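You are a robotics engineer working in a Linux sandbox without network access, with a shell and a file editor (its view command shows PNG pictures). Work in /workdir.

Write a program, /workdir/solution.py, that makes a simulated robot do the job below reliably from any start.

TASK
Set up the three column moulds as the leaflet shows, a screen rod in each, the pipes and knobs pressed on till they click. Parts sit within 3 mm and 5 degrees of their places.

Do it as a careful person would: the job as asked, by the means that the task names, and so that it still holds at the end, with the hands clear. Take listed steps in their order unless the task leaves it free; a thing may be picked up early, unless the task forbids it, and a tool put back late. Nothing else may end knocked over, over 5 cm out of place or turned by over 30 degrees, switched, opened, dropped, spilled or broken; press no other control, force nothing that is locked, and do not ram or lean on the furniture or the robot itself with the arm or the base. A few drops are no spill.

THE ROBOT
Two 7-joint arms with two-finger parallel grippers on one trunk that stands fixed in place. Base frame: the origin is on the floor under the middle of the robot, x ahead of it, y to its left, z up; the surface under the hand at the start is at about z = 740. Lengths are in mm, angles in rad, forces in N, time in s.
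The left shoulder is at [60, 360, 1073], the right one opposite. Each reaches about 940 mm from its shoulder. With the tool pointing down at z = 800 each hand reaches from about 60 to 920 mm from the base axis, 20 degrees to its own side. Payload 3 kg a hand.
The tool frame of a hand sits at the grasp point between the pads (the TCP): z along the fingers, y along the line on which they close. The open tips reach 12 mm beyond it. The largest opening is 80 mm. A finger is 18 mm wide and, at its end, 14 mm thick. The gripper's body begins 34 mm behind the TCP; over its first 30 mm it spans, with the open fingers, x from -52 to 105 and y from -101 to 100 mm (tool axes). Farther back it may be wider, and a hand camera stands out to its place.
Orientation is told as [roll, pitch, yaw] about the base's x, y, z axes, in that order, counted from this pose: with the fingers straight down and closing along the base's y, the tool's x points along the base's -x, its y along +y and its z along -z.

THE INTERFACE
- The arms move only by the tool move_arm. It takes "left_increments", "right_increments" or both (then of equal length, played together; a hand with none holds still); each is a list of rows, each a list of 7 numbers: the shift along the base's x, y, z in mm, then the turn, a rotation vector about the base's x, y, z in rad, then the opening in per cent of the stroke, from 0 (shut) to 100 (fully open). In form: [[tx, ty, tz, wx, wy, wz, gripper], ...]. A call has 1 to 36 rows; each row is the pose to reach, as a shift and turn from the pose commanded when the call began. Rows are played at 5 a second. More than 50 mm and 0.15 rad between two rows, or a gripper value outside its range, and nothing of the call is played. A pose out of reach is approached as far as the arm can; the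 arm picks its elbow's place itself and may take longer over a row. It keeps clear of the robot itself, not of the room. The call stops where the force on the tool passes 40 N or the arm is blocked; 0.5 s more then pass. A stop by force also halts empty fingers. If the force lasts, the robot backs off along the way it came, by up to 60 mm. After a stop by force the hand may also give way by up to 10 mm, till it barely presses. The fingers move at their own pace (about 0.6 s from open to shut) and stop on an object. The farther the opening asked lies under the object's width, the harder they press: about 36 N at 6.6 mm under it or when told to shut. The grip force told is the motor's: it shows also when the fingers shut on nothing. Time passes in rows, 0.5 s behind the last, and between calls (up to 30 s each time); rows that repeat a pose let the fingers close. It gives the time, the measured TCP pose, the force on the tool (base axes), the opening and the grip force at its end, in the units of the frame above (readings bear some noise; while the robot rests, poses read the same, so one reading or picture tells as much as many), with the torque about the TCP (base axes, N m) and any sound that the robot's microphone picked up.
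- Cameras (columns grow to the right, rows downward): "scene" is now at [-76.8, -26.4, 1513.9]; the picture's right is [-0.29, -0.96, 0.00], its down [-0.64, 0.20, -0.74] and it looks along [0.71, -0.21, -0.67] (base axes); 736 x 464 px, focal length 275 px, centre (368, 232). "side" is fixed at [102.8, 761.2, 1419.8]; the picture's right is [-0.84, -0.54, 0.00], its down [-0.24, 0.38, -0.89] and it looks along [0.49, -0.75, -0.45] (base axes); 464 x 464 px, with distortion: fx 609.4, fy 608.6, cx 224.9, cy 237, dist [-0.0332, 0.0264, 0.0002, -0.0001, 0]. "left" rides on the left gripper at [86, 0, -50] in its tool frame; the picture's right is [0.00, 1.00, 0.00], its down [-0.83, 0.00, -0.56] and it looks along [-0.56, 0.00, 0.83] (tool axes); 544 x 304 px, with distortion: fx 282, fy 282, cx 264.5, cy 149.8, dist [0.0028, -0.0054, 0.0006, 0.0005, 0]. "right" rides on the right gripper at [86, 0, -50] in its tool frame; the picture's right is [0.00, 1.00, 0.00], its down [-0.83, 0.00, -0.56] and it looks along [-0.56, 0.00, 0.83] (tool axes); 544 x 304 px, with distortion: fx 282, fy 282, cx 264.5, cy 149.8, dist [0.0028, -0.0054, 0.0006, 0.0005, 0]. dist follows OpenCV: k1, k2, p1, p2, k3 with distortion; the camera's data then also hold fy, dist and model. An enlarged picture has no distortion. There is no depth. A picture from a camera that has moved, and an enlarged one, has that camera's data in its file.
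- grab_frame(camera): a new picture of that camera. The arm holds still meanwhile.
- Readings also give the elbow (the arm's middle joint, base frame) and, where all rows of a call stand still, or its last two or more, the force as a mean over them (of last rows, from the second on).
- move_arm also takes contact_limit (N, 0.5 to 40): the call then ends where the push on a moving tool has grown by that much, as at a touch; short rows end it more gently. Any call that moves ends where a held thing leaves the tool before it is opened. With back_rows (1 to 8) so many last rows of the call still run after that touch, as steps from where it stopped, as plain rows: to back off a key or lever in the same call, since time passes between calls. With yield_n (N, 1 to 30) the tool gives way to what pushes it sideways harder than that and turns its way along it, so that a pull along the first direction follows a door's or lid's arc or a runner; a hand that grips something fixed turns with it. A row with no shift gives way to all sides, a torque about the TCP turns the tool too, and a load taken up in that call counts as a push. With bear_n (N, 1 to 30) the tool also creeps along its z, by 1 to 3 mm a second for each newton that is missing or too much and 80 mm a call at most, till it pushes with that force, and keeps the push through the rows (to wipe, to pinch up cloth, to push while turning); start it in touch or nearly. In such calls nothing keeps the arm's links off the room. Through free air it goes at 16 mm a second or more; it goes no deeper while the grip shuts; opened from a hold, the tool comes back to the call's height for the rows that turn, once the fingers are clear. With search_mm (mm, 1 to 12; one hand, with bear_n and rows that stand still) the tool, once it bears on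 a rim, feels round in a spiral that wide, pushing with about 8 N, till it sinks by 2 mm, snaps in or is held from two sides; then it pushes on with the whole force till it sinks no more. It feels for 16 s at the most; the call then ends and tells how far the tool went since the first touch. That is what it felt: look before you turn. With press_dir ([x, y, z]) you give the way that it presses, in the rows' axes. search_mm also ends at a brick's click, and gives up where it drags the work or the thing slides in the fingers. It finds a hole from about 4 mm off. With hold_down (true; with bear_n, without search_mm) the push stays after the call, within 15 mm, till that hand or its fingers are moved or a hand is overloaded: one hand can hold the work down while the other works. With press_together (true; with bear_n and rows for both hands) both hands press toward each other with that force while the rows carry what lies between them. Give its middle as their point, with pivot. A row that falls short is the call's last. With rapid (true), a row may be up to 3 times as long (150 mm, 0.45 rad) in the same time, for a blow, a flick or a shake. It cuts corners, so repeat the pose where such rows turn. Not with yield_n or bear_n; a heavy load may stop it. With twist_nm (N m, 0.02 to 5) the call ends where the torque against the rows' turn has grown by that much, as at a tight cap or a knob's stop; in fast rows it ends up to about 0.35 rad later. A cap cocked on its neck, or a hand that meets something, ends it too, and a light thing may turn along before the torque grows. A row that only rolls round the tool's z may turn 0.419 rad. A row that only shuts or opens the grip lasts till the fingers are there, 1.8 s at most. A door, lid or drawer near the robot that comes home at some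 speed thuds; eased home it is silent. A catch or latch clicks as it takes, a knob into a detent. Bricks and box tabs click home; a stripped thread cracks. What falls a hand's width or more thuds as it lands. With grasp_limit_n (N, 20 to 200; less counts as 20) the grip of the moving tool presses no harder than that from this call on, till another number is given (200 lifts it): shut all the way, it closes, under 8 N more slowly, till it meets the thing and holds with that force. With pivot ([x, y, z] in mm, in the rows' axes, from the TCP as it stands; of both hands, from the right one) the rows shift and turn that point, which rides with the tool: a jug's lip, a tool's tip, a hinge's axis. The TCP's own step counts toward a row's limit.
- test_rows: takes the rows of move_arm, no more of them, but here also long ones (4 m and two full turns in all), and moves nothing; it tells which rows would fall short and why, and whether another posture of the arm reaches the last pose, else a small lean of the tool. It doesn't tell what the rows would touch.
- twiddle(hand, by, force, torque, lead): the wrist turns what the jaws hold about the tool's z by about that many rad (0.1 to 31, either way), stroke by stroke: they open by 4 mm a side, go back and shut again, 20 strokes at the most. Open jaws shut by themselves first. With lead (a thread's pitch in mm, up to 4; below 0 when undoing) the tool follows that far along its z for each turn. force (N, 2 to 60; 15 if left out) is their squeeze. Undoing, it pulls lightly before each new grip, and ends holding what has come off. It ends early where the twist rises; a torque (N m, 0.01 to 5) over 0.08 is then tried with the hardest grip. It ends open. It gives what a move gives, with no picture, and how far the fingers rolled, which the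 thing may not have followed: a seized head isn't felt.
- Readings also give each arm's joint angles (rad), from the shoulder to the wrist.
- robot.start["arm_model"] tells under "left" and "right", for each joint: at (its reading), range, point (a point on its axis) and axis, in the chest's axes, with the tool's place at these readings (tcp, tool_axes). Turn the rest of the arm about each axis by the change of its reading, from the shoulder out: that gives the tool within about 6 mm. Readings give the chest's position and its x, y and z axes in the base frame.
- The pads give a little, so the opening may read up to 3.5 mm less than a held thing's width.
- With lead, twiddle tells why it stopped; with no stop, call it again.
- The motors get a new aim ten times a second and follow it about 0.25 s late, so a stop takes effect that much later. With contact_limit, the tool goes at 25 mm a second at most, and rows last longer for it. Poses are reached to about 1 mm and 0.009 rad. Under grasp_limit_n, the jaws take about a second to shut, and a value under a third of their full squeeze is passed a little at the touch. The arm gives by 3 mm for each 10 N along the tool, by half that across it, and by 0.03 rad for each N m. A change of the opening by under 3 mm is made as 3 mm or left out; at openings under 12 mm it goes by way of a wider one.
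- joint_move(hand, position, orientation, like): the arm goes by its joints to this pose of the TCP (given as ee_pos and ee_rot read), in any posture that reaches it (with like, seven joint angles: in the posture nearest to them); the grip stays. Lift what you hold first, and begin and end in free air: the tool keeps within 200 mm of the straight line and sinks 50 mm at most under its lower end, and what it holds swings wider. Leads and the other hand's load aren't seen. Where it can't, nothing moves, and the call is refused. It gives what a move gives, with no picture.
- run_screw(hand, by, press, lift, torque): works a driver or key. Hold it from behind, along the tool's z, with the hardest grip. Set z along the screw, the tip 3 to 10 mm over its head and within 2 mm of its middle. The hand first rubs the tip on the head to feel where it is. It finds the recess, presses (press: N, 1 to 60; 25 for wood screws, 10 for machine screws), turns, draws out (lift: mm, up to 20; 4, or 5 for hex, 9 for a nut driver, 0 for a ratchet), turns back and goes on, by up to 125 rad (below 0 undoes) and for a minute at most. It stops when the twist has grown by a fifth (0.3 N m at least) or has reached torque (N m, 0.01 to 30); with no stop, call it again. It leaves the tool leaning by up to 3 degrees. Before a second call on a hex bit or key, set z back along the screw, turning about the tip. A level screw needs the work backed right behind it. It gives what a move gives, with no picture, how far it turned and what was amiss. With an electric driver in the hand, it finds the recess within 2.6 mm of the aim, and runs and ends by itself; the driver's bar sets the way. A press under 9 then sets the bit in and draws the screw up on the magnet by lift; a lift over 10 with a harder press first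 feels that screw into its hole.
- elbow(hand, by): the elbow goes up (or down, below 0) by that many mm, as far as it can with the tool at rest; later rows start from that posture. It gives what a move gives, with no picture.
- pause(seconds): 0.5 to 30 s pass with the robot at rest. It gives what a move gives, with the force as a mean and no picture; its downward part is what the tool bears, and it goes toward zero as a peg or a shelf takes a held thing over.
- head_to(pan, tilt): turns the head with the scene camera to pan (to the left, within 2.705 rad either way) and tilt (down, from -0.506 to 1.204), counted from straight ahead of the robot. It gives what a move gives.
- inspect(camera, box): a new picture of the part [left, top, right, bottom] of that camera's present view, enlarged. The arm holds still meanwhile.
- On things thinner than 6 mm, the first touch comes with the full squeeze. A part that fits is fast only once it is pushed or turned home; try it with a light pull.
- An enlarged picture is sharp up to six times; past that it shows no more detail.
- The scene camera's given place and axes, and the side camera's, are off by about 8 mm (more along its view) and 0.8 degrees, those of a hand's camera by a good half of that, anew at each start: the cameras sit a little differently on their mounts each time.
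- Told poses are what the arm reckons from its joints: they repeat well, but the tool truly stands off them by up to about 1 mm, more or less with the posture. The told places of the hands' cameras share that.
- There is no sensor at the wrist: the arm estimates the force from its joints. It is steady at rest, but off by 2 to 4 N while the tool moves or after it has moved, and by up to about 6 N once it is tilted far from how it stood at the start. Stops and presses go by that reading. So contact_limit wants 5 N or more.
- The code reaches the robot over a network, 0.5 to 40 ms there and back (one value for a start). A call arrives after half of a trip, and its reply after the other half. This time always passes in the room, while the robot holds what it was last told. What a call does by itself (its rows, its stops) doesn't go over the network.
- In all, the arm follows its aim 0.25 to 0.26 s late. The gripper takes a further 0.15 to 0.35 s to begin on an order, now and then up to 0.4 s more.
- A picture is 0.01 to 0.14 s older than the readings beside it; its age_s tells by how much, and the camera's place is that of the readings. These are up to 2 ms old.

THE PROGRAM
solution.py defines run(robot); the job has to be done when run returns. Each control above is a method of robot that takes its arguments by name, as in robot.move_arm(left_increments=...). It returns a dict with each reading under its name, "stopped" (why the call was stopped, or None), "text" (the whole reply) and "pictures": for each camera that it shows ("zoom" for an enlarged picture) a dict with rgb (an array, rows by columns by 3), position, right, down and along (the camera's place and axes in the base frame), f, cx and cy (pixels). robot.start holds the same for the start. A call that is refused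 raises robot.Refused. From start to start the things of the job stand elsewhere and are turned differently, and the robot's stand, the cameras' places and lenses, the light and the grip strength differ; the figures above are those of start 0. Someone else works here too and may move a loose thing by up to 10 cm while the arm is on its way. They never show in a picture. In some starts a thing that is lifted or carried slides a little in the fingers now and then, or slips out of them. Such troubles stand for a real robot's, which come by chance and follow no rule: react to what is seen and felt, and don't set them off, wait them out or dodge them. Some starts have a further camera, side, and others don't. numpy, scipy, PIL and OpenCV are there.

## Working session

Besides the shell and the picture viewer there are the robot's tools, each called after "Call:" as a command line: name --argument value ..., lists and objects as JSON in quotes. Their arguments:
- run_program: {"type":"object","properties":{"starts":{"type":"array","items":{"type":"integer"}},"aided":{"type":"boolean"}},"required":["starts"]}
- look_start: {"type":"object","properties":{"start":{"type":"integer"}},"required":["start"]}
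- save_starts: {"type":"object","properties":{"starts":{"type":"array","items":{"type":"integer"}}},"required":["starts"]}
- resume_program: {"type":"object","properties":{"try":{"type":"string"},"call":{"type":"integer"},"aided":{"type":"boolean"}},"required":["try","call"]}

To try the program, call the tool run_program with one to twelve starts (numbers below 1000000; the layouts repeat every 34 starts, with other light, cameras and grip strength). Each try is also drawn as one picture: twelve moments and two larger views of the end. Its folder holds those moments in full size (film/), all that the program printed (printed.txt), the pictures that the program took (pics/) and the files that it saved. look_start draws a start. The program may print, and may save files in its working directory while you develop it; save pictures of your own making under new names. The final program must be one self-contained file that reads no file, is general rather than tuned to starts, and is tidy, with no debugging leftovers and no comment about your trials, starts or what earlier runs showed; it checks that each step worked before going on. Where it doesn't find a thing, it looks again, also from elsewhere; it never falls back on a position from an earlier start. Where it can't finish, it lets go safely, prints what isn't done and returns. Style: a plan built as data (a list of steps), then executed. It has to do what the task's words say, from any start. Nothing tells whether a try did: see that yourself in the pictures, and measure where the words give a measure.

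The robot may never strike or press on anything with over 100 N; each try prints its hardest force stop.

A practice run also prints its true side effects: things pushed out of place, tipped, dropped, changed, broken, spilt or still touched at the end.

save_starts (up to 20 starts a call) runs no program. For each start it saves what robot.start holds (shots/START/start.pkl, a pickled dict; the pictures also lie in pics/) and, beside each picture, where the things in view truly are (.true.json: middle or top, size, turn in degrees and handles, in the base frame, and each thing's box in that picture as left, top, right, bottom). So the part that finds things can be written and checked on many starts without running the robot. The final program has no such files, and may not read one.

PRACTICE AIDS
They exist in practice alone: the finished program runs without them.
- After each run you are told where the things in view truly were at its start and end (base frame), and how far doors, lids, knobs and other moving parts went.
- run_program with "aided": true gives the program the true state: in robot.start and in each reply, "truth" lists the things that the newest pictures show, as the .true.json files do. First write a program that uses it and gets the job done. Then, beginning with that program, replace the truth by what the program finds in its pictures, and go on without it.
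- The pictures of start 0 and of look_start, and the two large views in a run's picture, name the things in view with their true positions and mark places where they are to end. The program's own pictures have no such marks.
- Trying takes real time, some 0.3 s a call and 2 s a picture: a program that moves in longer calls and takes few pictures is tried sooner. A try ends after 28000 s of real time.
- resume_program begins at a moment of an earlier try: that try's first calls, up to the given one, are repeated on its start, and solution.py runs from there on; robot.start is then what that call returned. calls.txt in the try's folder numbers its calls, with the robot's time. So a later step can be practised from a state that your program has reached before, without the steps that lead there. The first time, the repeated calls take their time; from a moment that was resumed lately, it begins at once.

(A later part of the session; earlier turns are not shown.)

```bash
cd /workdir && cat src/a_shapes.py src/b_vision.py
```

```text
"""Sets up the three column moulds: bungs, pipes, yoke, screen rods, lids and knobs.

Lengths are in mm and poses are 4 x 4 matrices in the robot's base frame. The parts are found
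by fitting their outlines to pictures from the hand cameras, which are first calibrated on the
fixed base plate. Each part is looked at again between the fingers and over its place.
"""
from collections import Counter, namedtuple
from contextlib import suppress
from itertools import islice, product, takewhile

import cv2
import numpy as np
from numpy.linalg import inv, norm
from scipy import ndimage
from scipy.spatial import ConvexHull, cKDTree
from scipy.spatial.transform import Rotation

BENCH = 740.0


# ---------------------------------------------------------------- geometry

def shift(x=0.0, y=0.0, z=0.0):
    pose = np.eye(4)
    pose[:3, 3] = x, y, z
    return pose


def spin(x=0.0, y=0.0, z=0.0):
    pose = np.eye(4)
    pose[:3, :3] = Rotation.from_rotvec([x, y, z]).as_matrix()
    return pose


def turn_of(pose):
    return Rotation.from_matrix(pose[:3, :3]).as_rotvec()


def place_of(pose):
    return pose[:3, 3].copy()


def distance(first, second):
    return norm(first[:2, 3] - second[:2, 3])


def tilt_of(pose):
    return np.arccos(np.clip(pose[2, 2], -1, 1))


def heading_of(pose):
    return np.arctan2(-pose[0, 1], pose[1, 1])


def apply(pose, points):
    return np.asarray(points) @ pose[:3, :3].T + pose[:3, 3]


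def ramp(value, low, high):
    return np.clip((value - low) / (high - low), 0, 1)


def wrap(angle, period=2 * np.pi):
    return (angle + period / 2) % period - period / 2


DOWN = np.diag([-1.0, 1.0, -1.0, 1.0])


def tool_pose(x, y, z, yaw=0.0, lean=0.0):
    """The tool pointing down, leant about the line on which the fingers close."""
    return shift(x, y, z) @ spin(z=yaw) @ spin(y=lean) @ DOWN


def circle(radius, z, x=0.0, y=0.0):
    angle = np.linspace(0, 2 * np.pi, 64, endpoint=False)
    return np.c_[x + radius * np.cos(angle), y + radius * np.sin(angle), np.full(64, float(z))]


def lathe(profile, x=0.0, y=0.0):
    return np.vstack([circle(radius, z, x, y) for radius, z in profile])


def cuboid(xs, ys, zs):
    return np.array(list(product(xs, ys, zs)), float)


def skin(corners, step=5.0):
    """Points spread over the surface of a convex piece."""
    planes = np.unique(ConvexHull(corners).equations.round(3), axis=0)
    axes = [np.linspace(a, b, int((b - a) / step) + 2)
            for a, b in zip(corners.min(0), corners.max(0))]
    grid = cuboid(*axes)
    heights = grid @ planes[:, :3].T + planes[:, 3]
    height = heights.max(1)
    onto = grid - height[:, None] * planes[heights.argmax(1), :3]
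    return onto[abs(height) < step / 2]


def resample(loop, step):
    closed = np.vstack([loop, loop[:1]])
    along = np.r_[0, np.cumsum(norm(np.diff(closed, axis=0), axis=1))]
    marks = np.linspace(0, along[-1], max(12, int(along[-1] / step)), endpoint=False)
    return np.column_stack([np.interp(marks, along, column) for column in closed.T])


# ---------------------------------------------------------------- the parts

# Colours, told by log red/green (a), log blue/green (b) and log brightness (v), all counted
# from the colour of the bench.
TINTS = {
    "orange": lambda a, b, v: ramp(a, 0.35, 0.6) * ramp(b, -0.1, -0.3),
    "ochre": lambda a, b, v: ramp(a, 0.15, 0.3) * ramp(a, 0.7, 0.55) * ramp(b, -0.25, -0.45),
    "pink": lambda a, b, v: ramp(a, 0.2, 0.45) * ramp(b, -0.15, 0.0),
    "blue": lambda a, b, v: ramp(b - a, 0.15, 1.0) - 0.4 * ramp(b - a, 0.1, -0.3),
    "green": lambda a, b, v: ramp(a + b, -0.15, -0.35) * ramp(a, 0.02, -0.08),
    "black": lambda a, b, v: ramp(v, -0.1, -1.8),
    "pale": lambda a, b, v: ramp(a - b, 0.07, 0.17) * ramp(a - b, 0.65, 0.45)
    * ramp(a, 0.0, 0.05) * ramp(v, -0.25, 0.45),
    "bright": lambda a, b, v: 2.5 * v,
}

# A way to hold a part: the width between the pads, the gap left on each side before closing,
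# the least height of the finger tips above the part's foot, the place along the part, the turn
# of the hand, how far the fingers stay short of the middle, and whether the part can be set in
# its place when held so.
Hold = namedtuple("Hold", "width gap low y yaw short final", defaults=(0.0, 0.0, 0.0, True))
ROUND = tuple(np.radians(np.arange(0, 360, 7.5)))


class Shape:
    """A part as convex pieces, with bores through it and rims that show on its faces.

    When it has fallen over it comes to rest in one of its `lies` (degrees from upright), and is
    taken by one of its `waists`. Let go within `sway` degrees of upright, it rights itself.
    """

    def __init__(self, name, tint, pieces, level, metal=(), bores=(), rims=(), holds=(),
                 turns=ROUND, lies=(), waists=(), sway=0):
        self.name, self.tint, self.level, self.body, self.metal = name, tint, level, pieces, metal
        self.pieces = [(piece, tint) for piece in pieces] + [(piece, None) for piece in metal]
        self.bores, self.rims, self.holds, self.turns = bores, rims, holds, turns
        self.lies, self.waists, self.sway = np.radians(lies), waists, np.radians(sway)
        self.round = turns is ROUND
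        self.corners = np.vstack([*pieces, *metal])
        self.cloud = np.vstack([skin(piece) for piece, _ in self.pieces])
        self.height = self.corners[:, 2].max()

    def lie(self, tilt):
        """The pose in which the part touches the ground at a tilt, its middle over the origin."""
        pose = spin(y=tilt) @ shift(z=-self.height / 2)
        return shift(z=-apply(pose, self.corners)[:, 2].min()) @ pose


def bore(radius, low, high, y=0.0):
    return circle(radius, low, y=y), circle(radius, high, y=y)


# A rim is a circle, the side of it that is brighter (1 inside, -1 outside), and the way it faces.
PITCH, POST, PLATE = 80.0, 128.0, 18.0
SOCKETS = (PITCH, 0.0, -PITCH)
BASE = Shape(
    "base", "green", [cuboid((-37.85, 37.85), (-144.8, 144.8), (0.6, PLATE))], PLATE,
    metal=[lathe(profile, y=y) for y in (POST, -POST)
           for profile in ([(8, PLATE), (8, 90)], [(4, 90), (4, 104), (2, 107.2)])],
    rims=[(circle(15.5, PLATE, y=y), -1, 1) for y in SOCKETS]
    + [(circle(3.75, PLATE + 1.7, x, y), 1, 1) for x in (28, -28) for y in (135, -135)],
    turns=(0, np.pi))
BUNG = Shape(
    "bung", "orange",
    [lathe([(13, 0), (15, 2), (15, 10)]), lathe([(27, 10), (28, 11), (28, 21), (27, 22)]),
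     lathe([(22, 22), (22, 30), (19.5, 34)])], 19,
    holds=[Hold(44, 9, 24), Hold(56, 9, 13), Hold(44, 9, 24, short=2, final=False),
           Hold(56, 9, 10, short=8, final=False)],
    lies=(36, 90, 123, 180), waists=[Hold(56, 9, 6)], sway=50)
PIPE = Shape(
    "pipe", "pale", [lathe([(24.7, 0), (25, 0.3), (25, 109.7), (24.7, 110)])], 110,
    bores=[bore(22.3, 0, 110)], rims=[(circle(22.3, 110), -1, 1), (circle(22.3, 0), -1, -1)],
    holds=[Hold(50, 9, 84)], lies=(90,), waists=[Hold(50, 9, 80)], sway=8)
YOKE = Shape(
    "yoke", "ochre",
    [cuboid((-11.8, 11.8), ys, (0, 10))
     for ys in ((-140.7, -108), (-52, -28), (28, 52), (108, 140.7))]
    + [lathe([(32.1, 0), (33, 0.9), (33, 9.1), (32.1, 10)], y=y) for y in SOCKETS], 8,
    bores=[bore(26, 0.9, 9.1, y) for y in SOCKETS] + [bore(5.2, 0, 10, y) for y in (POST, -POST)],
    holds=[Hold(66, 7, 2.5, yaw=np.pi / 2)]
    + [Hold(31, 9, 2.5, PITCH / 2, yaw, final=False) for yaw in (0, np.pi)],
    turns=(0, np.pi))
ROD = Shape(
    "rod", "pink", [lathe([(21.5, 0), (21.5, 4)])], 3,
    metal=[lathe([(3, 4), (3, 139), (1.5, 142)])], holds=[Hold(6, 12, 106)],
    lies=(97.8,), waists=[Hold(6, 8, low) for low in (68, 35, 95)], sway=6)
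LID = Shape(
    "lid", "blue",
    [lathe([(19.8, 0), (21.8, 2.8), (21.8, 8)]), lathe([(27, 8), (28, 9), (28, 19), (27, 20)])], 15,
    rims=[(circle(3.7, 20), -1, 1)], holds=[Hold(56, 9, 11)],
    lies=(90, 180), waists=[Hold(56, 9, 3)], sway=50)
KNOB = Shape(
    "knob", "black",
    [lathe([(11.2, 0), (11.5, 0.5), (11.5, 13), (10.4, 17.5), (7.3, 20.5), (2.6, 22)])], 11,
    holds=[Hold(23, 9, 3)], lies=(90,), waists=[Hold(23, 9, 0)], sway=25)
KIT = {PIPE: 3, ROD: 3, YOKE: 1, BUNG: 3, LID: 3, KNOB: 3}


class Thing:
    def __init__(self, shape, pose):
        self.shape, self.pose = shape, pose
        self.seated = shape is BASE

    def cloud(self):
        return apply(self.pose, self.shape.cloud)

    def middle(self):
        return apply(self.pose, (0, 0, self.shape.height / 2))

    def fallen(self):
        return self.shape.round and tilt_of(self.pose) > 0.45


def finger_boxes(opening):
    return [((-x, x), tuple(sorted((side * opening / 2, side * (opening / 2 + thick)))), zs)
            for side in (1, -1) for x, thick, zs in ((9, 15, (-6, 12)), (10.5, 28, (-34, -6)))]


# ---------------------------------------------------------------- vision

CELL = 2.0
XS, YS = np.arange(480, 1040, CELL), np.arange(-880, 320, CELL)
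CELLS = np.stack(np.meshgrid(XS, YS, [0.0], indexing="ij"), -1)[:, :, 0].astype(np.float32)
Edges = namedtuple("Edges", "points slopes gaps weights clear metal")


class Match(namedtuple("Match", "seen share")):
    """How much of a thing's outline a view can judge, and the share of that which it shows."""

    @property
    def merit(self):
        return self.seen * self.share


def fill(image, outline, value):
    corners = np.int32(np.clip(outline, -2e4, 2e4) * 16)
    cv2.fillConvexPoly(image, corners, value, shift=4)


def hull_of(pixels):
    return cv2.convexHull(np.float32(pixels), returnPoints=False)[:, 0]


def blot(size, hulls, holes):
    """The mask of some convex outlines, less what shows through both ends of each hole."""
    mask = np.zeros(size, np.uint8)
    for hull in hulls:
        fill(mask, hull, 1)
    for ends in holes:
        first, second = (blot(size, [end], ()) for end in ends)
        mask[cv2.erode(first & second, np.ones((2, 2))) > 0] = 0
    return mask


def sample(image, pixels):
    pixels = np.float32(np.clip(pixels, -1e4, 1e4))
    return cv2.remap(image, pixels[..., 0], pixels[..., 1], cv2.INTER_LINEAR,
                     borderMode=cv2.BORDER_REPLICATE)


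class Camera:
    """What is learnt about a hand's camera: how it is off its told pose, and the bench's colour."""

    def __init__(self):
        self.error = np.eye(4)
        self.bench = None


class View:
    """A picture with the pose of the camera and of the fingers that show in it."""

    def __init__(self, camera, picture, tool, opening):
        self.camera, self.tool = camera, tool
        self.f = picture["f"]
        self.centre = np.array([picture["cx"], picture["cy"]]) - 0.5
        rgb = np.ascontiguousarray(picture["rgb"])
        if picture.get("dist") is not None:
            lens = np.array([[self.f, 0, self.centre[0]], [0, self.f, self.centre[1]], [0, 0, 1]])
            maps = cv2.initUndistortRectifyMap(lens, np.array(picture["dist"], float), None, lens,
                                               rgb.shape[1::-1], cv2.CV_32FC2)[0]
            rgb = sample(rgb, maps)
        self.rgb, self.size = np.float32(rgb), rgb.shape[:2]
        axes = np.column_stack([picture[name] for name in ("right", "down", "along")])
        self.told = shift(*picture["position"]) @ spin(*turn_of(axes))
        self.fingers = [apply(tool, cuboid(*(np.add(span, (-1.5, 1.5)) for span in box)))
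                        for box in finger_boxes(opening)]
        if camera.bench is None:
            camera.bench = self.bench_colour()
        self.bench = camera.bench
        a, b, v = self.colours(cv2.blur(self.rgb, (3, 3))[::3, ::3])
        bare = np.hypot(a, b) < 0.06
        if bare.mean() > 0.05:
            self.bench = camera.bench * np.exp(np.clip(np.median(v[bare]), -0.4, 0.5))

    def pose(self):
        return self.told @ self.camera.error

    def project(self, points):
        """The pixels at which points show; those behind the camera land far outside."""
        local = apply(inv(self.pose()), points)
        return self.centre + self.f * local[..., :2] / np.maximum(local[..., 2:], 2.0)

    def ground(self, pixels, height):
        """The points at a height that show at some pixels."""
        pose, flat = self.pose(), (pixels - self.centre) / self.f
        rays = flat @ pose[:3, :2].T + pose[:3, 2]
        return pose[:3, 3] + rays * (height - pose[2, 3]) / np.minimum(rays[..., 2:], -0.01)

    def grain(self, thing):
        """The size of a pixel at a thing."""
        return norm(place_of(thing.pose) - place_of(self.pose())) / self.f

    def inside(self, pixels, margin=0):
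        return ((pixels > margin) & (pixels < np.array(self.size[::-1]) - 1 - margin)).all(-1)

    def bench_colour(self):
        pixels = self.project(CELLS[40:180:3, ::3] + (0, 0, BENCH))
        colours = sample(cv2.blur(self.rgb, (3, 3)), pixels)[self.inside(pixels)]
        logs = np.log(colours + 6)
        hues = logs[:, ::2] - logs[:, 1:2]
        crowd = cKDTree(hues).query_ball_point(hues, 0.04, return_length=True)
        return np.median(colours[norm(hues - hues[crowd.argmax()], axis=1) < 0.06], axis=0)

    def colours(self, rgb):
        red, green, blue = np.moveaxis(np.log((rgb + 6) / (self.bench + 6)), -1, 0)
        return red - green, blue - green, (red + green + blue) / 3

    def mask(self, thing, pieces):
        corners = [self.project(apply(thing.pose, piece)) for piece in pieces]
        holes = [[self.project(apply(thing.pose, end)) for end in ends]
                 for ends in thing.shape.bores]
        return blot(self.size, [pixels[hull_of(pixels)] for pixels in corners], holes)

    def cover(self, things):
        """For each pixel, the top height of the tallest piece or finger that shows in it."""
        tops = np.zeros(self.size, np.float32)
        for thing in things:
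            if not self.inside(self.project(thing.cloud()[::7]), -30).any():
                continue
            pieces = [piece for piece, _ in thing.shape.pieces]
            for group in [pieces] if thing.shape.bores else [[piece] for piece in pieces]:
                top = apply(thing.pose, np.vstack(group))[:, 2].max()
                np.maximum(tops, self.mask(thing, group) * np.float32(top), out=tops)
        for finger in self.fingers:
            pixels = self.project(finger)
            fill(tops, pixels[hull_of(pixels)], 1e4)
        return cv2.dilate(tops, np.ones((5, 5)))

    def outline(self, thing):
        """Yields the tint, points, pixels and outward normals of a thing's edges in this view."""
        shape, eye = thing.shape, place_of(self.pose())
        loops = []
        for piece, tint in shape.pieces:
            points = apply(thing.pose, piece)
            loops.append((points[hull_of(self.project(points))], 1, tint))
        loops += [(apply(thing.pose, end), -1, shape.tint) for ends in shape.bores for end in ends]
        for rim, side, facing in shape.rims:
            points = apply(thing.pose, rim)
            if facing * (eye - points[0]) @ thing.pose[:3, 2] > 0:
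                loops.append((points, side, "bright"))
        own = self.mask(thing, [piece for piece, _ in shape.pieces])
        step = np.clip(5 * self.grain(thing), 0.6, 1.5) * (1 if shape.round else 1.6)
        groups = {}
        for loop, side, tint in loops:
            points = resample(loop, step)
            pixels = self.project(points)
            ahead = np.roll(pixels, -1, 0) - np.roll(pixels, 1, 0)
            normals = ahead[:, ::-1] * (1, -1) / (norm(ahead, axis=1)[:, None] + 1e-9)
            normals *= side * np.sign(((pixels - pixels.mean(0)) * normals).sum())
            free = sample(own, (pixels + 2 * normals)[None])[0] == 0
            groups.setdefault(tint, []).append(
                np.c_[points, pixels, normals][free | (tint == "bright")])
        for tint, parts in groups.items():
            table = np.vstack(parts)
            if len(table):
                yield tint, table[:, :3], table[:, 3:5], table[:, 5:]

    def edges(self, thing, window, cover):
        """Looks for the thing's edges within a window (mm) of where its pose puts them."""
        to_camera, found, total = inv(self.pose()), [], 0
        for tint, points, pixels, normals in self.outline(thing):
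            total += len(points) * (tint is not None)
            keep = self.inside(pixels, 4) & (sample(cover, pixels[None])[0] < points[:, 2] + 3)
            if not keep.any():
                continue
            points, pixels, normals = points[keep], pixels[keep], normals[keep]
            local = apply(to_camera, points)
            grain = local[:, 2] / self.f
            gaps, weights, clear = self.search(pixels, normals, window / np.median(grain), tint)
            slopes = np.c_[normals, -(normals * local[:, :2]).sum(1) / local[:, 2]]
            metal = np.full(len(points), tint is None)
            found.append((points, slopes, gaps * grain, weights, clear, metal))
        if not found:
            return None, 0.0
        edges = Edges(*(np.concatenate(column) for column in zip(*found)))
        return edges, edges.clear.sum() / max(total, 1)

    def search(self, pixels, normals, window, tint):
        """The offset of the best edge along each normal, its weight, and whether it tells."""
        window = max(window, 1.5)
        steps = np.arange(-window - 4, window + 4.1, 0.5)
        lines = pixels[:, None] + steps[:, None] * normals[:, None]
        across = (normals[:, ::-1] * (1, -1))[:, None]
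        profile = sum(sample(self.rgb, lines + k * across) for k in (-1, 0, 1)) / 3
        rise = 2 * norm(ndimage.gaussian_filter1d(profile, 1.6, axis=1, order=1), axis=2)
        contrast, clear = np.ones_like(rise), np.zeros(len(pixels), bool)
        if tint:
            level = ndimage.uniform_filter1d(TINTS[tint](*self.colours(profile)), 3, axis=1)
            contrast = np.clip(np.roll(level, 5, 1) - np.roll(level, -5, 1), 0, 1)
            middle = len(steps) // 2
            clear = (level[:, middle + 5:].min(1) < 0.5) | (tint == "bright")
        before, after = np.roll(rise, 1, 1), np.roll(rise, -1, 1)
        peak = (rise >= before) & (rise > after) & (abs(steps) <= window + 1)
        merit = peak * np.sqrt(rise) * (contrast + 0.05) * np.exp(-0.5 * (steps / window) ** 2)
        best = np.arange(len(pixels)), merit.argmax(1)
        bend = np.minimum(before[best] - 2 * rise[best] + after[best], -1e-6)
        gaps = steps[best[1]] + np.clip(0.25 * (before[best] - after[best]) / bend, -0.5, 0.5)
        weights = peak[best] * ramp(rise[best], 1.0, 5.0) * ramp(contrast[best], 0.02, 0.3)
        return gaps, weights, clear | (weights > 0.5) & (tint is not None)

    def match(self, thing, others, metal=False):
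        """How well a thing's coloured pieces, or else its metal ones, show where it is put."""
        near = max(0.7, 1.1 * self.grain(thing))
        cover = self.cover([other for other in others if other is not thing])
        edges, seen = self.edges(thing, near, cover)
        judged = [] if edges is None else edges.metal if metal else edges.clear
        if np.sum(judged) < 12:
            return Match(0.0, 0.0)
        shows = (abs(edges.gaps) < near) & (edges.weights > 0.3)
        return Match(1.0 if metal else seen, shows[judged].mean())

    def unknown(self, tint, known):
        """How far each pixel has a tint, where no known thing accounts for it."""
        return np.clip(2 * TINTS[tint](*self.colours(self.rgb)), 0, 1) * (self.cover(known) == 0)

    def from_above(self, image, height):
        """An image of this view laid onto the grid of cells at a height, and where it is valid."""
        pixels = self.project(CELLS + np.float32((0, 0, height)))
        return sample(np.float32(image), pixels), self.inside(pixels)


def fit(views, things, others, spread, windows, frame=None, camera_spread=(0,) * 6):
    """Moves things, and the camera if it is given a spread, till the outlines lie on the edges.

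    A spread tells how far each of three shifts and three turns is expected to be off, along the
    base's axes at the thing's foot unless a frame is given.
    """
    camera, error = views[0].camera, views[0].camera.error
    starts = [thing.pose for thing in things]
    frames = [shift(*place_of(pose)) if frame is None else frame for pose in starts]
    scale = np.r_[camera_spread, np.tile(spread, len(things))]
    covers = {(view, thing): view.cover([other for other in others if other is not thing])
              for view in views for thing in things}
    state = np.zeros(len(scale))
    for window in windows:
        rows, gaps, weights = [], [], []
        for (view, thing), cover in covers.items():
            edges, _ = view.edges(thing, window, cover)
            if edges is None:
                continue
            k = things.index(thing)
            own = edges.slopes @ view.pose()[:3, :3].T @ frames[k][:3, :3]
            block = np.zeros((len(own), len(scale)))
            block[:, :3] = -edges.slopes
            block[:, 3:6] = -np.cross(apply(inv(view.pose()), edges.points), edges.slopes)
            block[:, 6 * k + 6:6 * k + 9] = own
            block[:, 6 * k + 9:6 * k + 12] = np.cross(apply(inv(frames[k]), edges.points), own)
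            rows.append(block * scale)
            gaps.append(edges.gaps)
            weights.append(edges.weights * np.where(edges.metal, 0.3, 1))
        if not rows:
            return
        rows, gaps, weights = np.vstack(rows), np.concatenate(gaps), np.concatenate(weights)
        step = np.zeros(len(scale))
        for slack in (1.0, 0.5, 0.3, 0.3):
            trust = 4 * weights / (1 + ((gaps - rows @ step) / (slack * window)) ** 2)
            trust /= max(1.0, window) ** 2
            step = np.linalg.solve(rows.T * trust @ rows + np.eye(len(scale)),
                                   rows.T * trust @ gaps - state)
        state += step
        moves = [shift(*move[:3]) @ spin(*move[3:]) for move in (state * scale).reshape(-1, 6)]
        camera.error = error @ moves[0]
        for thing, start, axes, move in zip(things, starts, frames, moves[1:]):
            thing.pose = axes @ move @ inv(axes) @ start


def template(shape, pose):
    """A filter that answers to the shape seen from above, with other colours round it."""
    half = int((norm(apply(pose, shape.cloud)[:, :2], axis=1).max() + 12) / CELL)

    def flat(points):
        return apply(pose, points)[:, 1::-1] / CELL + half

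    pieces = [flat(piece) for piece, tint in shape.pieces if tint]
    body = blot((2 * half + 1,) * 2, [piece[hull_of(piece)] for piece in pieces],
                [[flat(end) for end in ends] for ends in shape.bores])
    away = ndimage.distance_transform_edt(body == 0) * CELL
    border = (away > 3) & (away < 11)
    return np.float32(body / body.sum() - border / border.sum())


def candidates(view, shape, known, allowed=True, most=6):
    """Likely poses of a shape standing on the bench, the best first."""
    image, valid = view.from_above(view.unknown(shape.tint, known), BENCH + shape.level)
    image *= valid
    poses = [spin(z=yaw) for yaw in ([0] if shape.round else np.radians(np.arange(-90, 90, 4)))]
    scores = np.array([cv2.filter2D(image, -1, template(shape, pose)) for pose in poses])
    best, found = scores.max(0) * allowed, []
    while len(found) < most and best.max() > 0.15:
        i, j = np.unravel_index(best.argmax(), best.shape)
        found.append(shift(XS[i], YS[j], BENCH) @ poses[scores[:, i, j].argmax()])
        cv2.circle(best, (int(j), int(i)), int((20 if shape.round else 50) / CELL), 0, -1)
    return found


def centroid(mask):
    moments = cv2.moments(mask, binaryImage=True)
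    return np.array([moments["m10"], moments["m01"]]) / moments["m00"]


def explain(view, shape, level, patch, valid):
    """The poses, standing or fallen, in which a shape covers a patch of the picture best."""
    headings = np.linspace(0, 2 * np.pi, max(24, int(0.6 * np.ptp(shape.corners))), endpoint=False)
    centre, found = centroid(patch), []
    for tilt in (0, *shape.lies):
        rated = []
        for heading in headings[:1 if shape.round and tilt % np.pi == 0 else None]:
            thing = Thing(shape, shift(z=level) @ spin(z=heading) @ shape.lie(tilt))
            middle = apply(thing.pose, np.vstack(shape.body).mean(0))
            target, now = view.ground(centre, middle[2]), middle
            for _ in range(2):
                thing.pose = shift(*target - now) @ thing.pose
                mask = view.mask(thing, shape.body) & valid
                now = view.ground(centroid(mask), middle[2]) if mask.any() else target
            rated.append(((mask & patch).sum() / (mask | patch).sum(), thing.pose))
        rated.sort(key=lambda pair: -pair[0])
        found += rated[:20 if shape.metal else 4]
    best = max(overlap for overlap, _ in found)
    return [pose for overlap, pose in found if overlap > max(0.45, best - 0.2)]


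def guesses(view, shape, level, known, valid):
    """Poses on a level in which a shape would account for the patches of its colour in a view."""
    valid = np.uint8(valid & (view.cover(known) == 0))
    tinted = cv2.morphologyEx(np.uint8(view.unknown(shape.tint, known) > 0.5), cv2.MORPH_CLOSE,
                              np.ones((3, 3)))
    _, labels, stats, centres = cv2.connectedComponentsWithStats(tinted & valid)
    grains = norm(view.ground(centres, level) - place_of(view.pose()), axis=1) / view.f
    widths = np.sort(np.ptp(np.vstack(shape.body), axis=0))
    sizes = stats[:, cv2.CC_STAT_AREA] * grains ** 2 / (widths[1] * widths[2])
    return [pose for label in np.nonzero((sizes > 0.06) & (sizes < 2))[0] if label
            for pose in explain(view, shape, level, np.uint8(labels == label), valid)]
```

```bash
cd /workdir && cat src/c_bench.py src/d_arm.py
```

```text
# ---------------------------------------------------------------- the bench

RESTING, LEANING = (5, 5, 0, 0, 0, 0.08), (5, 5, 8, 0.2, 0.2, 0.1)
CLUTTER_HEIGHT = 72.0
SHEET_SLOPE = 1.8


class Bench:
    """Where the base and the parts are, and what else stands on the bench."""

    def __init__(self, base):
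        self.base, self.things = base, [base]
        self.front, self.back = np.full(len(YS), XS[0]), np.full(len(YS), XS[-1])
        self.clutter, self.blocked = np.zeros((0, 3)), []
        self.sightings = np.zeros((3, 2, len(XS), len(YS)), bool)

    def loose(self, shape=None):
        return [thing for thing in self.things
                if not thing.seated and shape in (None, thing.shape)]

    def missing(self, shape):
        return KIT[shape] - sum(thing.shape is shape for thing in self.things)

    def cloud(self, without=()):
        return np.vstack([self.clutter]
                         + [thing.cloud() for thing in self.things if thing not in without])

    def holds(self, points, margin=0.0):
        """Whether points lie over the open part of the bench."""
        column = np.clip(np.int32((points[..., 1] - YS[0]) / CELL), 0, len(YS) - 1)
        x = points[..., 0]
        return (x > self.front[column] + margin) & (x < self.back[column] - margin)

    def blocks(self, tool):
        """Whether a tool's pose is much like one that a hand has failed to get to."""
        return any(norm(place_of(off)) < 12 and norm(turn_of(off)) < 0.3
                   for off in (inv(pose) @ tool for pose in self.blocked))

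    def right_end(self):
        return YS[np.argmax(self.back > XS[0])] - 2 * CELL

    def find_edges(self, views):
        """Finds how far the bare bench reaches to the front and to the back."""
        parts = cKDTree(self.cloud()[:, :2])
        bare = parts.query(CELLS[..., :2], distance_upper_bound=8)[0] < 8
        for view in views:
            image, valid = view.from_above(self.sort_pixels(view)[0], BENCH)
            bare |= valid & (image > 0.5)
        labels, _ = ndimage.label(ndimage.binary_opening(bare, np.ones((3, 3))))
        bare = labels == np.bincount(labels[labels > 0]).argmax()
        back = ndimage.grey_closing(np.where(bare, XS[:, None], XS[0]).max(0), 45)
        self.back = ndimage.grey_opening(back, 25)
        front = np.where(bare, XS[:, None], XS[-1]).min(0)
        self.front = ndimage.grey_opening(front, 45)

    @staticmethod
    def sort_pixels(view):
        """Masks of bare bench, of brown card, which lies flat, and of what is too dark to tell."""
        rgb = cv2.GaussianBlur(view.rgb, (0, 0), 1.2)
        a, b, v = view.colours(rgb)
        bare = (a - b < 0.1 + 0.3 * np.clip(v, 0, 0.3)) & (a - b > -0.4) & (abs(a + b) < 0.2)
        return bare & (rgb[..., 0] < 238), (a - b > 0.5) & (v > 0), v < -1.0

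    def map_clutter(self, views):
        """Makes a cloud of all that is no part: boxes, card, and the sheets that lean behind."""
        seen, bare, card = self.sightings
        for view in views:
            *kinds, dark = self.sort_pixels(view)
            layers = np.dstack([(view.cover(self.things) == 0) & ~dark, *kinds])
            for k, height in enumerate((0, CLUTTER_HEIGHT)):
                image, valid = view.from_above(layers, BENCH + height)
                valid &= image[..., 0] > 0.9
                seen[k] |= valid
                bare[k] |= valid & (image[..., 1] > 0.5)
                card[k] |= valid & (image[..., 2] > 0.5)
        within, patch = self.holds(CELLS, 4), np.ones((9, 9))
        solid = seen & ~bare & ~card
        feet = ndimage.binary_opening(solid[0] & within, patch)
        boxes = ndimage.binary_opening(solid[1], patch) & within
        boxes &= ndimage.maximum_filter(feet, (23, 9), origin=(-9, 0))
        labels, count = ndimage.label(boxes)
        cells = [np.argwhere(labels == label + 1)[:, ::-1] for label in range(count)]
        boxes = blot(boxes.shape, [some[hull_of(some)] for some in cells if len(some) > 400], ())
        heights = np.clip((XS[:, None] - self.back) * SHEET_SLOPE, 0, 304)
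        heights[:, self.back <= XS[0]] = 304
        heights[:, seen[0].mean(0) < 0.1] = 0
        heights = np.maximum(heights, 2.0 * ndimage.binary_opening(card[0] & ~bare[0], patch))
        heights = np.maximum(heights, CLUTTER_HEIGHT * boxes)
        tops = ndimage.maximum_filter(heights, 3)[::4, ::4, None]
        lows = ndimage.minimum_filter(tops, 3)
        levels = np.arange(0, 300, 8.0)
        i, j, k = np.nonzero((tops > 0) & (levels <= tops) & (levels > lows - 8))
        self.clutter = np.c_[XS[4 * i], YS[4 * j], BENCH + levels[k]]

    def locate(self, views, thing, instead=None):
        """Fits a thing that rests on the bench to the views, and tells how well it matches."""
        others = [other for other in self.things if other is not instead]
        fit(views, [thing], others, RESTING, (6, 4, 2.5, 1.5, 1))
        return max((view.match(thing, others) for view in views), key=lambda match: match.merit)

    def confirm(self, views, things):
        """Looks for things where they were, and forgets those that are plainly gone."""
        for thing in things:
            near = [view for view in views if view.match(thing, self.things).seen > 0.3]
            if not near:
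                continue
            trial = Thing(thing.shape, thing.pose)
            match = self.locate(near, trial, thing)
            if match.share > 0.55:
                thing.pose = trial.pose
            elif match.seen > 0.55 and match.share < 0.4:
                self.things.remove(thing)

    def search(self, views, least=0.35):
        """Looks for the parts whose places are not known."""
        for shape in filter(self.missing, KIT):
            trials = []
            for view in views:
                for pose in candidates(view, shape, self.things, self.holds(CELLS, -10)):
                    trial = Thing(shape, pose)
                    trials.append((self.locate([view], trial), trial))
            for match, trial in sorted(trials, key=lambda pair: -pair[0].merit):
                if (self.missing(shape) and match.share > 0.72 and match.merit > least
                        and self.has_room(trial)):
                    self.locate(views, trial)
                    self.things.append(trial)

    def guesses(self, view, shape, level=BENCH):
        pixels = np.moveaxis(np.indices(view.size)[::-1], 0, -1)
        return guesses(view, shape, level, self.things, self.holds(view.ground(pixels, level)))

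    def suspects(self, view, shape):
        """What may be a missing part, standing or fallen, the likeliest first."""
        poses = candidates(view, shape, self.things, self.holds(CELLS, -10))
        trials = [Thing(shape, pose) for pose in poses + self.guesses(view, shape)]
        rated = [(self.locate([view], trial), trial) for trial in trials]
        found = []
        for match, trial in sorted(rated, key=lambda pair: -pair[0].merit):
            if (match.share > 0.55 and match.merit > 0.3 and self.has_room(trial)
                    and all(norm(trial.middle() - other.middle()) > 20 + shape.height
                            for other in found)):
                found.append(trial)
        return found

    def rate(self, views, thing):
        """The share of a thing's outline that several views show where it is put."""
        matches = [view.match(thing, self.things, metal) for view in views
                   for metal in {False, bool(thing.shape.metal)}]
        return sum(match.merit for match in matches) / (sum(match.seen for match in matches) + 0.1)

    def identify(self, views, suspects):
        """Tells from close views how a part lies, and adds it if it is there.

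        The suspects are the poses that it is thought to have, on the bench or over a seat.
        """
        shape, middle = suspects[0].shape, suspects[0].middle()
        raised = suspects[0].cloud()[:, 2].min() > BENCH + 6
        trials = [Thing(shape, pose) for view in views
                  for pose in self.guesses(view, shape, BENCH + PLATE * raised)]
        trials = suspects + [trial for trial in trials
                             if norm((trial.middle() - middle)[:2]) < 30 + shape.height]
        for spread in (RESTING, LEANING):
            for trial in trials:
                fit(views, [trial], self.things, spread, (9, 6, 4, 2.5, 1.5, 1, 0.7))
            trials = sorted(trials, key=lambda trial: 0.03 * trial.fallen()
                            - self.rate(views, trial))[:10]
            share = self.rate(views, trials[0])
            if share > 0.8 and not raised:
                break
        if (share > 0.7) if raised else (share > 0.62 and self.has_room(trials[0])):
            self.things.append(trials[0])

    def has_room(self, thing):
        """Whether a thing could be where it seems to be, without sharing space with another."""
        solid = self.cloud()
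        gaps = cKDTree(solid[solid[:, 2] > BENCH + 3]).query(thing.cloud())[0]
        over = self.clutter[self.clutter[:, 2] > BENCH + 3, :2] - thing.middle()[:2]
        return (gaps < 3).mean() < 0.06 and not (norm(over, axis=1) < 6).any()


# ---------------------------------------------------------------- the arms

class Trouble(Exception):
    """A step went wrong; the bench is looked at again and the step is tried anew."""


class Stuck(Exception):
    """The job cannot go on."""


CAMERA_PLACE = (86.1, 0.0, -50.3)
WIDEST, HARDEST_PRESS = 80.0, 33.0
ROW_SHIFT, ROW_TURN, SLOW = 45.0, 0.13, 18.0
# The hand's body, a block on its side and its camera, as boxes in the tool frame.
BODY = [((-25, 25), (-104, 104), (-64, -34)), ((-35, 35), (-104, 104), (-100, -64)),
        ((-56, -25), (-20, 20), (-85, -47)), ((25, 113), (-20, 20), (-88, -46))]
HAND = np.vstack([cuboid(*box) for box in BODY + finger_boxes(WIDEST)])
FLANGE, WRIST_OFFSET, STRETCH, LINK_RADIUS, YAW_MIDDLE, YAW_PLAY = 207, 88, 719.4, 56, 0.76, 2.68
ELBOW_UP = [-0.25, -0.3, 0.0, 2.4, 0.0, 1.1, -0.25]
ROOMY, FAR = 18.0, 30.0
# Hands and loads cross the bench this high above it, over the tallest loose part.
CRUISE = 158.0


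def box_gap(points, boxes):
    """The least distance from points to boxes, told up to FAR."""
    low, high = np.moveaxis(np.array(boxes, float), -1, 0)
    points = points[((points > low.min(0) - FAR) & (points < high.max(0) + FAR)).all(1)][:, None]
    outside = np.maximum(np.maximum(low - points, points - high), 0)
    return np.sqrt((outside ** 2).sum(-1).min(initial=FAR ** 2))


def line_gap(points, start, end):
    way, points = end - start, points - start
    along = np.clip(points @ way / (way @ way), 0, 1)
    return np.sqrt(((points - along[:, None] * way) ** 2).sum(1).min(initial=1e6))


def lift_off_bench(tool, opening):
    """How far a tool has to be raised for the fingers and the hand to stay off the bench."""
    lifts = [0.0]
    for boxes, margin in ((finger_boxes(opening), 2.5), (BODY, 5.5)):
        lowest = (np.array(boxes) * tool[2, :3, None]).min(2).sum(1).min()
        lifts.append(BENCH + margin - tool[2, 3] - lowest)
    return max(lifts)


def unit(vector):
    return vector / norm(vector)


class Arm:
    """One arm with its hand and camera, and the part that it holds."""

    def __init__(self, robot, side):
        self.robot, self.side, self.reply = robot, side, robot.start
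        self.sign = 1 if side == "left" else -1
        self.shoulder = np.add(robot.start["chest position"], (60, 360 * self.sign, 0))
        self.camera, self.wide = Camera(), robot.start["pictures"][side]
        # The bias makes the hand's readings agree with the told place of its camera.
        self.bias = np.zeros(3)
        self.bias = self.wide["position"] - apply(self.pose(), CAMERA_PLACE)
        self.aim, self.opening = self.pose(), WIDEST
        self.load = self.held = self.hold = None
        self.snapped, self.wall = False, YS[0]

    def reading(self, name):
        return np.array(self.reply[f"{self.side}_{name}"], float)

    def pose(self):
        roll, pitch, yaw = self.reading("ee_rot")
        place = shift(*self.reading("ee_pos") + self.bias)
        return place @ spin(z=yaw) @ spin(y=pitch) @ spin(x=roll) @ DOWN

    def grips(self, hold):
        return hold.width - 5 < self.reading("gripper_width") < hold.width + 3

    def load_above(self, pose):
        return (self.pose() @ self.held)[2, 3] - pose[2, 3]

    # -- where the arm can be

    def wrist(self, tool):
        along = tool[:3, 2]
        flange = tool[:3, 3] - FLANGE * along
        out = flange - self.shoulder
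        return flange - WRIST_OFFSET * unit(out - along * (out @ along))

    def yaw(self, tool):
        """The hand's heading, and how far that is from the middle of the last joint's range."""
        x, y, _ = tool[:3, 3] - self.shoulder
        middle = np.arctan2(y, x) - self.sign * YAW_MIDDLE
        off = wrap(heading_of(tool) - middle)
        return middle + off, abs(off)

    def slack(self, tool):
        """How much farther than this pose the arm could stretch; below zero if out of reach."""
        return STRETCH - norm(self.wrist(tool) - self.shoulder)

    def links(self, tool):
        """The ends of the hand's neck, of the wrist's axle and of the forearm's last stretch."""
        wrist = self.wrist(tool)
        back = unit(self.shoulder - wrist)
        across = 75 * unit(np.cross(back, tool[:3, 2]))
        return np.array([apply(tool, [(0, 0, -150), (0, 0, -FLANGE)]),
                         (wrist - across, wrist + across), (wrist, wrist + 150 * back)])

    def wall_gap(self, tool):
        """How far the hand, its load and the wrist are from the wall at the bench's right end."""
        points = np.vstack([HAND, apply(self.held, self.load.shape.corners)]) if self.load else HAND
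        return min(apply(tool, points)[:, 1].min(),
                   self.links(tool)[..., 1].min() - LINK_RADIUS) - self.wall

    def clearance(self, tool, opening, cloud):
        """The least distance from hand, wrist and forearm to a cloud; zero if on the bench."""
        links = self.links(tool)
        if lift_off_bench(tool, opening) > 0.5 or self.wrist(tool)[2] < BENCH + 65:
            return 0.0
        high_up = cloud[cloud[:, 2] > links[..., 2].min() - LINK_RADIUS - FAR]
        return min(box_gap(apply(inv(tool), cloud), BODY + finger_boxes(opening)),
                   *(line_gap(high_up, *link) - LINK_RADIUS for link in links), self.wall_gap(tool))

    def sweep(self, start, end, bow=0.0, pace=ROW_SHIFT):
        """Poses from one to another, turning the way that the last joint allows."""
        ends = []
        for pose in (start, end):
            yaw = self.yaw(pose)[0]
            ends.append(np.r_[place_of(pose), yaw, turn_of(spin(z=-yaw) @ pose @ DOWN)])
        way = ends[1] - ends[0]
        rows = max((norm(way[:3]) + np.pi * bow) / pace, norm(way[3:]) / ROW_TURN)
        poses = []
        for share in np.linspace(0, 1, int(rows) + 2):
            now = ends[0] + share * way
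            now[:2] += bow * np.sin(np.pi * share) * unit(self.shoulder[:2] - now[:2])
            poses.append(shift(*now[:3]) @ spin(z=now[3]) @ spin(*now[4:]) @ DOWN)
        return poses

    def lowest(self, tool):
        """The height of the lowest point of the fingers and of what they hold."""
        points = np.vstack([cuboid(*box) for box in finger_boxes(self.opening)])
        if self.load:
            points = np.vstack([points, apply(self.held, self.load.shape.cloud)])
        return apply(tool, points)[:, 2].min()

    def cruising(self, tool):
        """A pose raised, if need be, to where the hand may cross the bench."""
        return self.within_reach(shift(z=max(BENCH + CRUISE - self.lowest(tool), 0)) @ tool)

    def leeway(self):
        """How far the load could slide down and still be held."""
        return self.load.shape.height - self.hold.low

    def passes(self, tool, opening, cloud):
        if self.slack(tool) < 0:
            return False
        if self.load:
            own = self.load.shape.cloud
            box = np.c_[own.min(0) - (0, 0, self.leeway()), own.max(0)]
            if box_gap(apply(inv(tool @ self.held), cloud), [box]) < 10:
                return False
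        return self.clearance(tool, opening, cloud) > ROOMY

    def within_reach(self, tool, slack=1.5):
        """A pose drawn off the wall, and toward the shoulder till the arm has some slack."""
        for _ in range(3):
            tool = shift(y=max(ROOMY + 2 - self.wall_gap(tool), 0)) @ tool
            inward = unit((self.shoulder - self.wrist(tool)) * (1, 1, 0))
            tool = shift(*inward * max(slack - self.slack(tool), 0)) @ tool
        return tool

    def route(self, goal, opening, cloud):
        """The lowest way up, across and down to a goal that keeps clear of a cloud."""
        ends = [self.cruising(pose) for pose in (self.aim, goal)]
        slack = min(12, *map(self.slack, ends))
        for rise, bow in sorted(product(range(0, 330, 25), (0, 80, 160)), key=sum):
            level = min(pose[2, 3] for pose in ends) + rise
            tops = [shift(z=max(level - pose[2, 3], 0)) @ pose for pose in ends]
            across = [self.within_reach(pose, slack) for pose in self.sweep(*tops, bow)]
            if all(self.passes(pose, opening, cloud) for pose in across):
                marks = [self.aim, ends[0], *across, ends[1], goal]
                paces = [SLOW] + [ROW_SHIFT + 4] * (len(marks) - 3) + [SLOW]
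                return [pose for start, end, pace in zip(marks, marks[1:], paces)
                        if not np.allclose(start, end, atol=0.002)
                        for pose in self.sweep(start, end, pace=pace)[1:]] or [goal]
        return None

    def reaches(self, stops):
        """Asks the robot whether its joints allow the way to each of some poses in turn."""
        marks = [self.aim] + [pose for stop in stops
                              for pose in (self.cruising(stop), stop, self.cruising(stop))]
        poses = [pose for start, end in zip(marks, marks[1:])
                 for pose in self.sweep(start, end, pace=100)[:0:-4][::-1]]
        rows = {f"{self.side}_increments": [self.row(pose) for pose in poses[:36]]}
        try:
            return "fall short" not in self.robot.test_rows(**rows)["text"]
        except self.robot.Refused:
            return False

    # -- moving

    def row(self, pose):
        return np.r_[place_of(pose) - place_of(self.aim), turn_of(pose @ inv(self.aim)),
                     100 * self.opening / WIDEST].tolist()

    def play(self, poses, **options):
        """Moves through poses; tells why the move was stopped, if it was."""
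        while poses:
            rows = list(takewhile(lambda row: norm(row[3:6]) < 2.6, map(self.row, poses[:36])))
            try:
                self.reply = self.robot.move_arm(**{f"{self.side}_increments": rows}, **options)
            except self.robot.Refused as refusal:
                raise Trouble(f"a move was refused ({refusal})") from refusal
            self.snapped |= any(line.startswith("heard") and "snap" in line
                                for line in self.reply["text"].splitlines())
            if self.reply["stopped"]:
                self.aim = self.pose()
                return self.reply["stopped"]
            self.aim, poses = poses[len(rows) - 1], poses[len(rows):]
        return None

    def check_load(self):
        if self.load and not self.grips(self.hold):
            name, self.load = self.load.shape.name, None
            raise Trouble(f"the {name} left the fingers")

    def follow(self, poses, **options):
        stopped = self.play(poses + poses[-1:], **options)
        self.check_load()
        if stopped:
            raise Trouble(f"the {self.side} arm was stopped on its way")

    def go(self, goal, **options):
        self.follow(self.sweep(self.aim, goal, pace=SLOW)[1:], **options)

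    def move(self, x=0.0, y=0.0, z=0.0, **options):
        self.go(shift(x, y, z) @ self.aim, **options)

    def nudge(self, goal, **options):
        """Moves by what the readings tell to be missing to a goal."""
        now = self.pose()
        turned = spin(*turn_of(goal @ inv(now))) @ shift(*-place_of(self.aim)) @ self.aim
        self.go(shift(*place_of(self.aim) + place_of(goal) - place_of(now)) @ turned, **options)

    def travel(self, goal, bench, opening=None):
        cloud = bench.cloud() if bench else np.zeros((0, 3))
        self.opening = self.opening if opening is None else opening
        if distance(self.aim, self.pose()) > 3 or abs(self.aim[2, 3] - self.pose()[2, 3]) > 3:
            self.aim = self.pose()
        poses = self.route(goal, max(self.opening, self.reading("gripper_width")), cloud)
        if poses is None:
            raise Trouble(f"no clear way for the {self.side} arm")
        self.follow(poses)
        if norm(place_of(self.pose()) - place_of(goal)) > 2:
            self.nudge(goal)
        error = inv(goal) @ self.pose()
        if norm(place_of(error)) > 5 or norm(turn_of(error)) > 0.04:
            raise Trouble(f"the {self.side} arm fell short of its goal")

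    def lower(self, depth, limit=7.0):
        """Goes straight down till it is there or touches something; tells if it got there."""
        goal, rest, stop = shift(z=-depth) @ self.aim, self.reading("force"), np.inf
        for _ in range(5):
            count = int(abs(self.aim[2, 3] - goal[2, 3]) / 5) + 1
            steps = np.linspace(self.aim[2, 3] - goal[2, 3], 0, count + 1)[1:]
            stopped = self.play([shift(z=step) @ goal for step in steps], contact_limit=limit)
            self.check_load()
            if not stopped:
                return True
            height = self.aim[2, 3]
            self.aim = shift(z=height - goal[2, 3]) @ goal
            if norm(self.reading("force") - rest) > 4 or height > stop - 1.5:
                break
            stop = height
        return False

    def press(self):
        """Pushes straight down, a little harder each time, till something snaps; then eases off."""
        rest = self.aim
        for depth in np.arange(4, 45, 4):
            if self.snapped or self.reading("force")[2] > HARDEST_PRESS:
                break
            if self.play([shift(z=-depth + 2) @ rest, shift(z=-depth) @ rest]):
                break
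        self.go(shift(z=self.pose()[2, 3] - self.aim[2, 3] - 1) @ self.aim)

    def twist(self):
        """How far the upper arm has rolled; the more, the sooner the shoulder meets its stops."""
        return abs(self.reading("joint angles")[2])

    def untwist(self):
        """Goes back to the posture with the elbow on top; the tool has to be in free air."""
        with suppress(self.robot.Refused):
            if self.twist() > 1.0:
                self.reply = self.robot.elbow(hand=self.side, by=200.0)
            self.reply = self.robot.joint_move(
                hand=self.side, position=self.reading("ee_pos").tolist(),
                orientation=self.reading("ee_rot").tolist(), like=ELBOW_UP)
        self.aim = self.pose()

    def set_opening(self, opening):
        self.opening = min(opening, WIDEST)
        if self.play([self.aim] * 3):
            self.play([self.aim] * 3)

    # -- looking

    def look(self, points=None):
        """Takes a picture, enlarged round some points if they are given."""
        tool, width = self.pose(), self.reading("gripper_width")
        if points is None:
            picture = self.robot.grab_frame(camera=self.side)["pictures"][self.side]
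            return View(self.camera, picture, tool, width)
        mount = shift(*CAMERA_PLACE) @ spin(y=-0.596) @ spin(z=np.pi / 2) @ self.camera.error
        local = apply(inv(tool @ mount), points)
        pixels = self.wide["f"] * local[:, :2] / np.maximum(local[:, 2:], 2.0)
        pixels += self.wide["cx"], self.wide["cy"]
        size = np.array(self.wide["rgb"].shape[1::-1])
        half = size / 2 * np.clip((np.ptp(np.clip(pixels, 0, size), axis=0) + 24) / size,
                                  1 / 6, 1).max()
        middle = (np.clip(pixels.min(0), 0, size) + np.clip(pixels.max(0), 0, size)) / 2
        middle = np.clip(middle, half, size - half)
        box = [int(round(edge)) for edge in (*middle - half, *middle + half)]
        picture = self.robot.inspect(camera=self.side, box=box)["pictures"]["zoom"]
        return View(self.camera, picture, tool, width)
```

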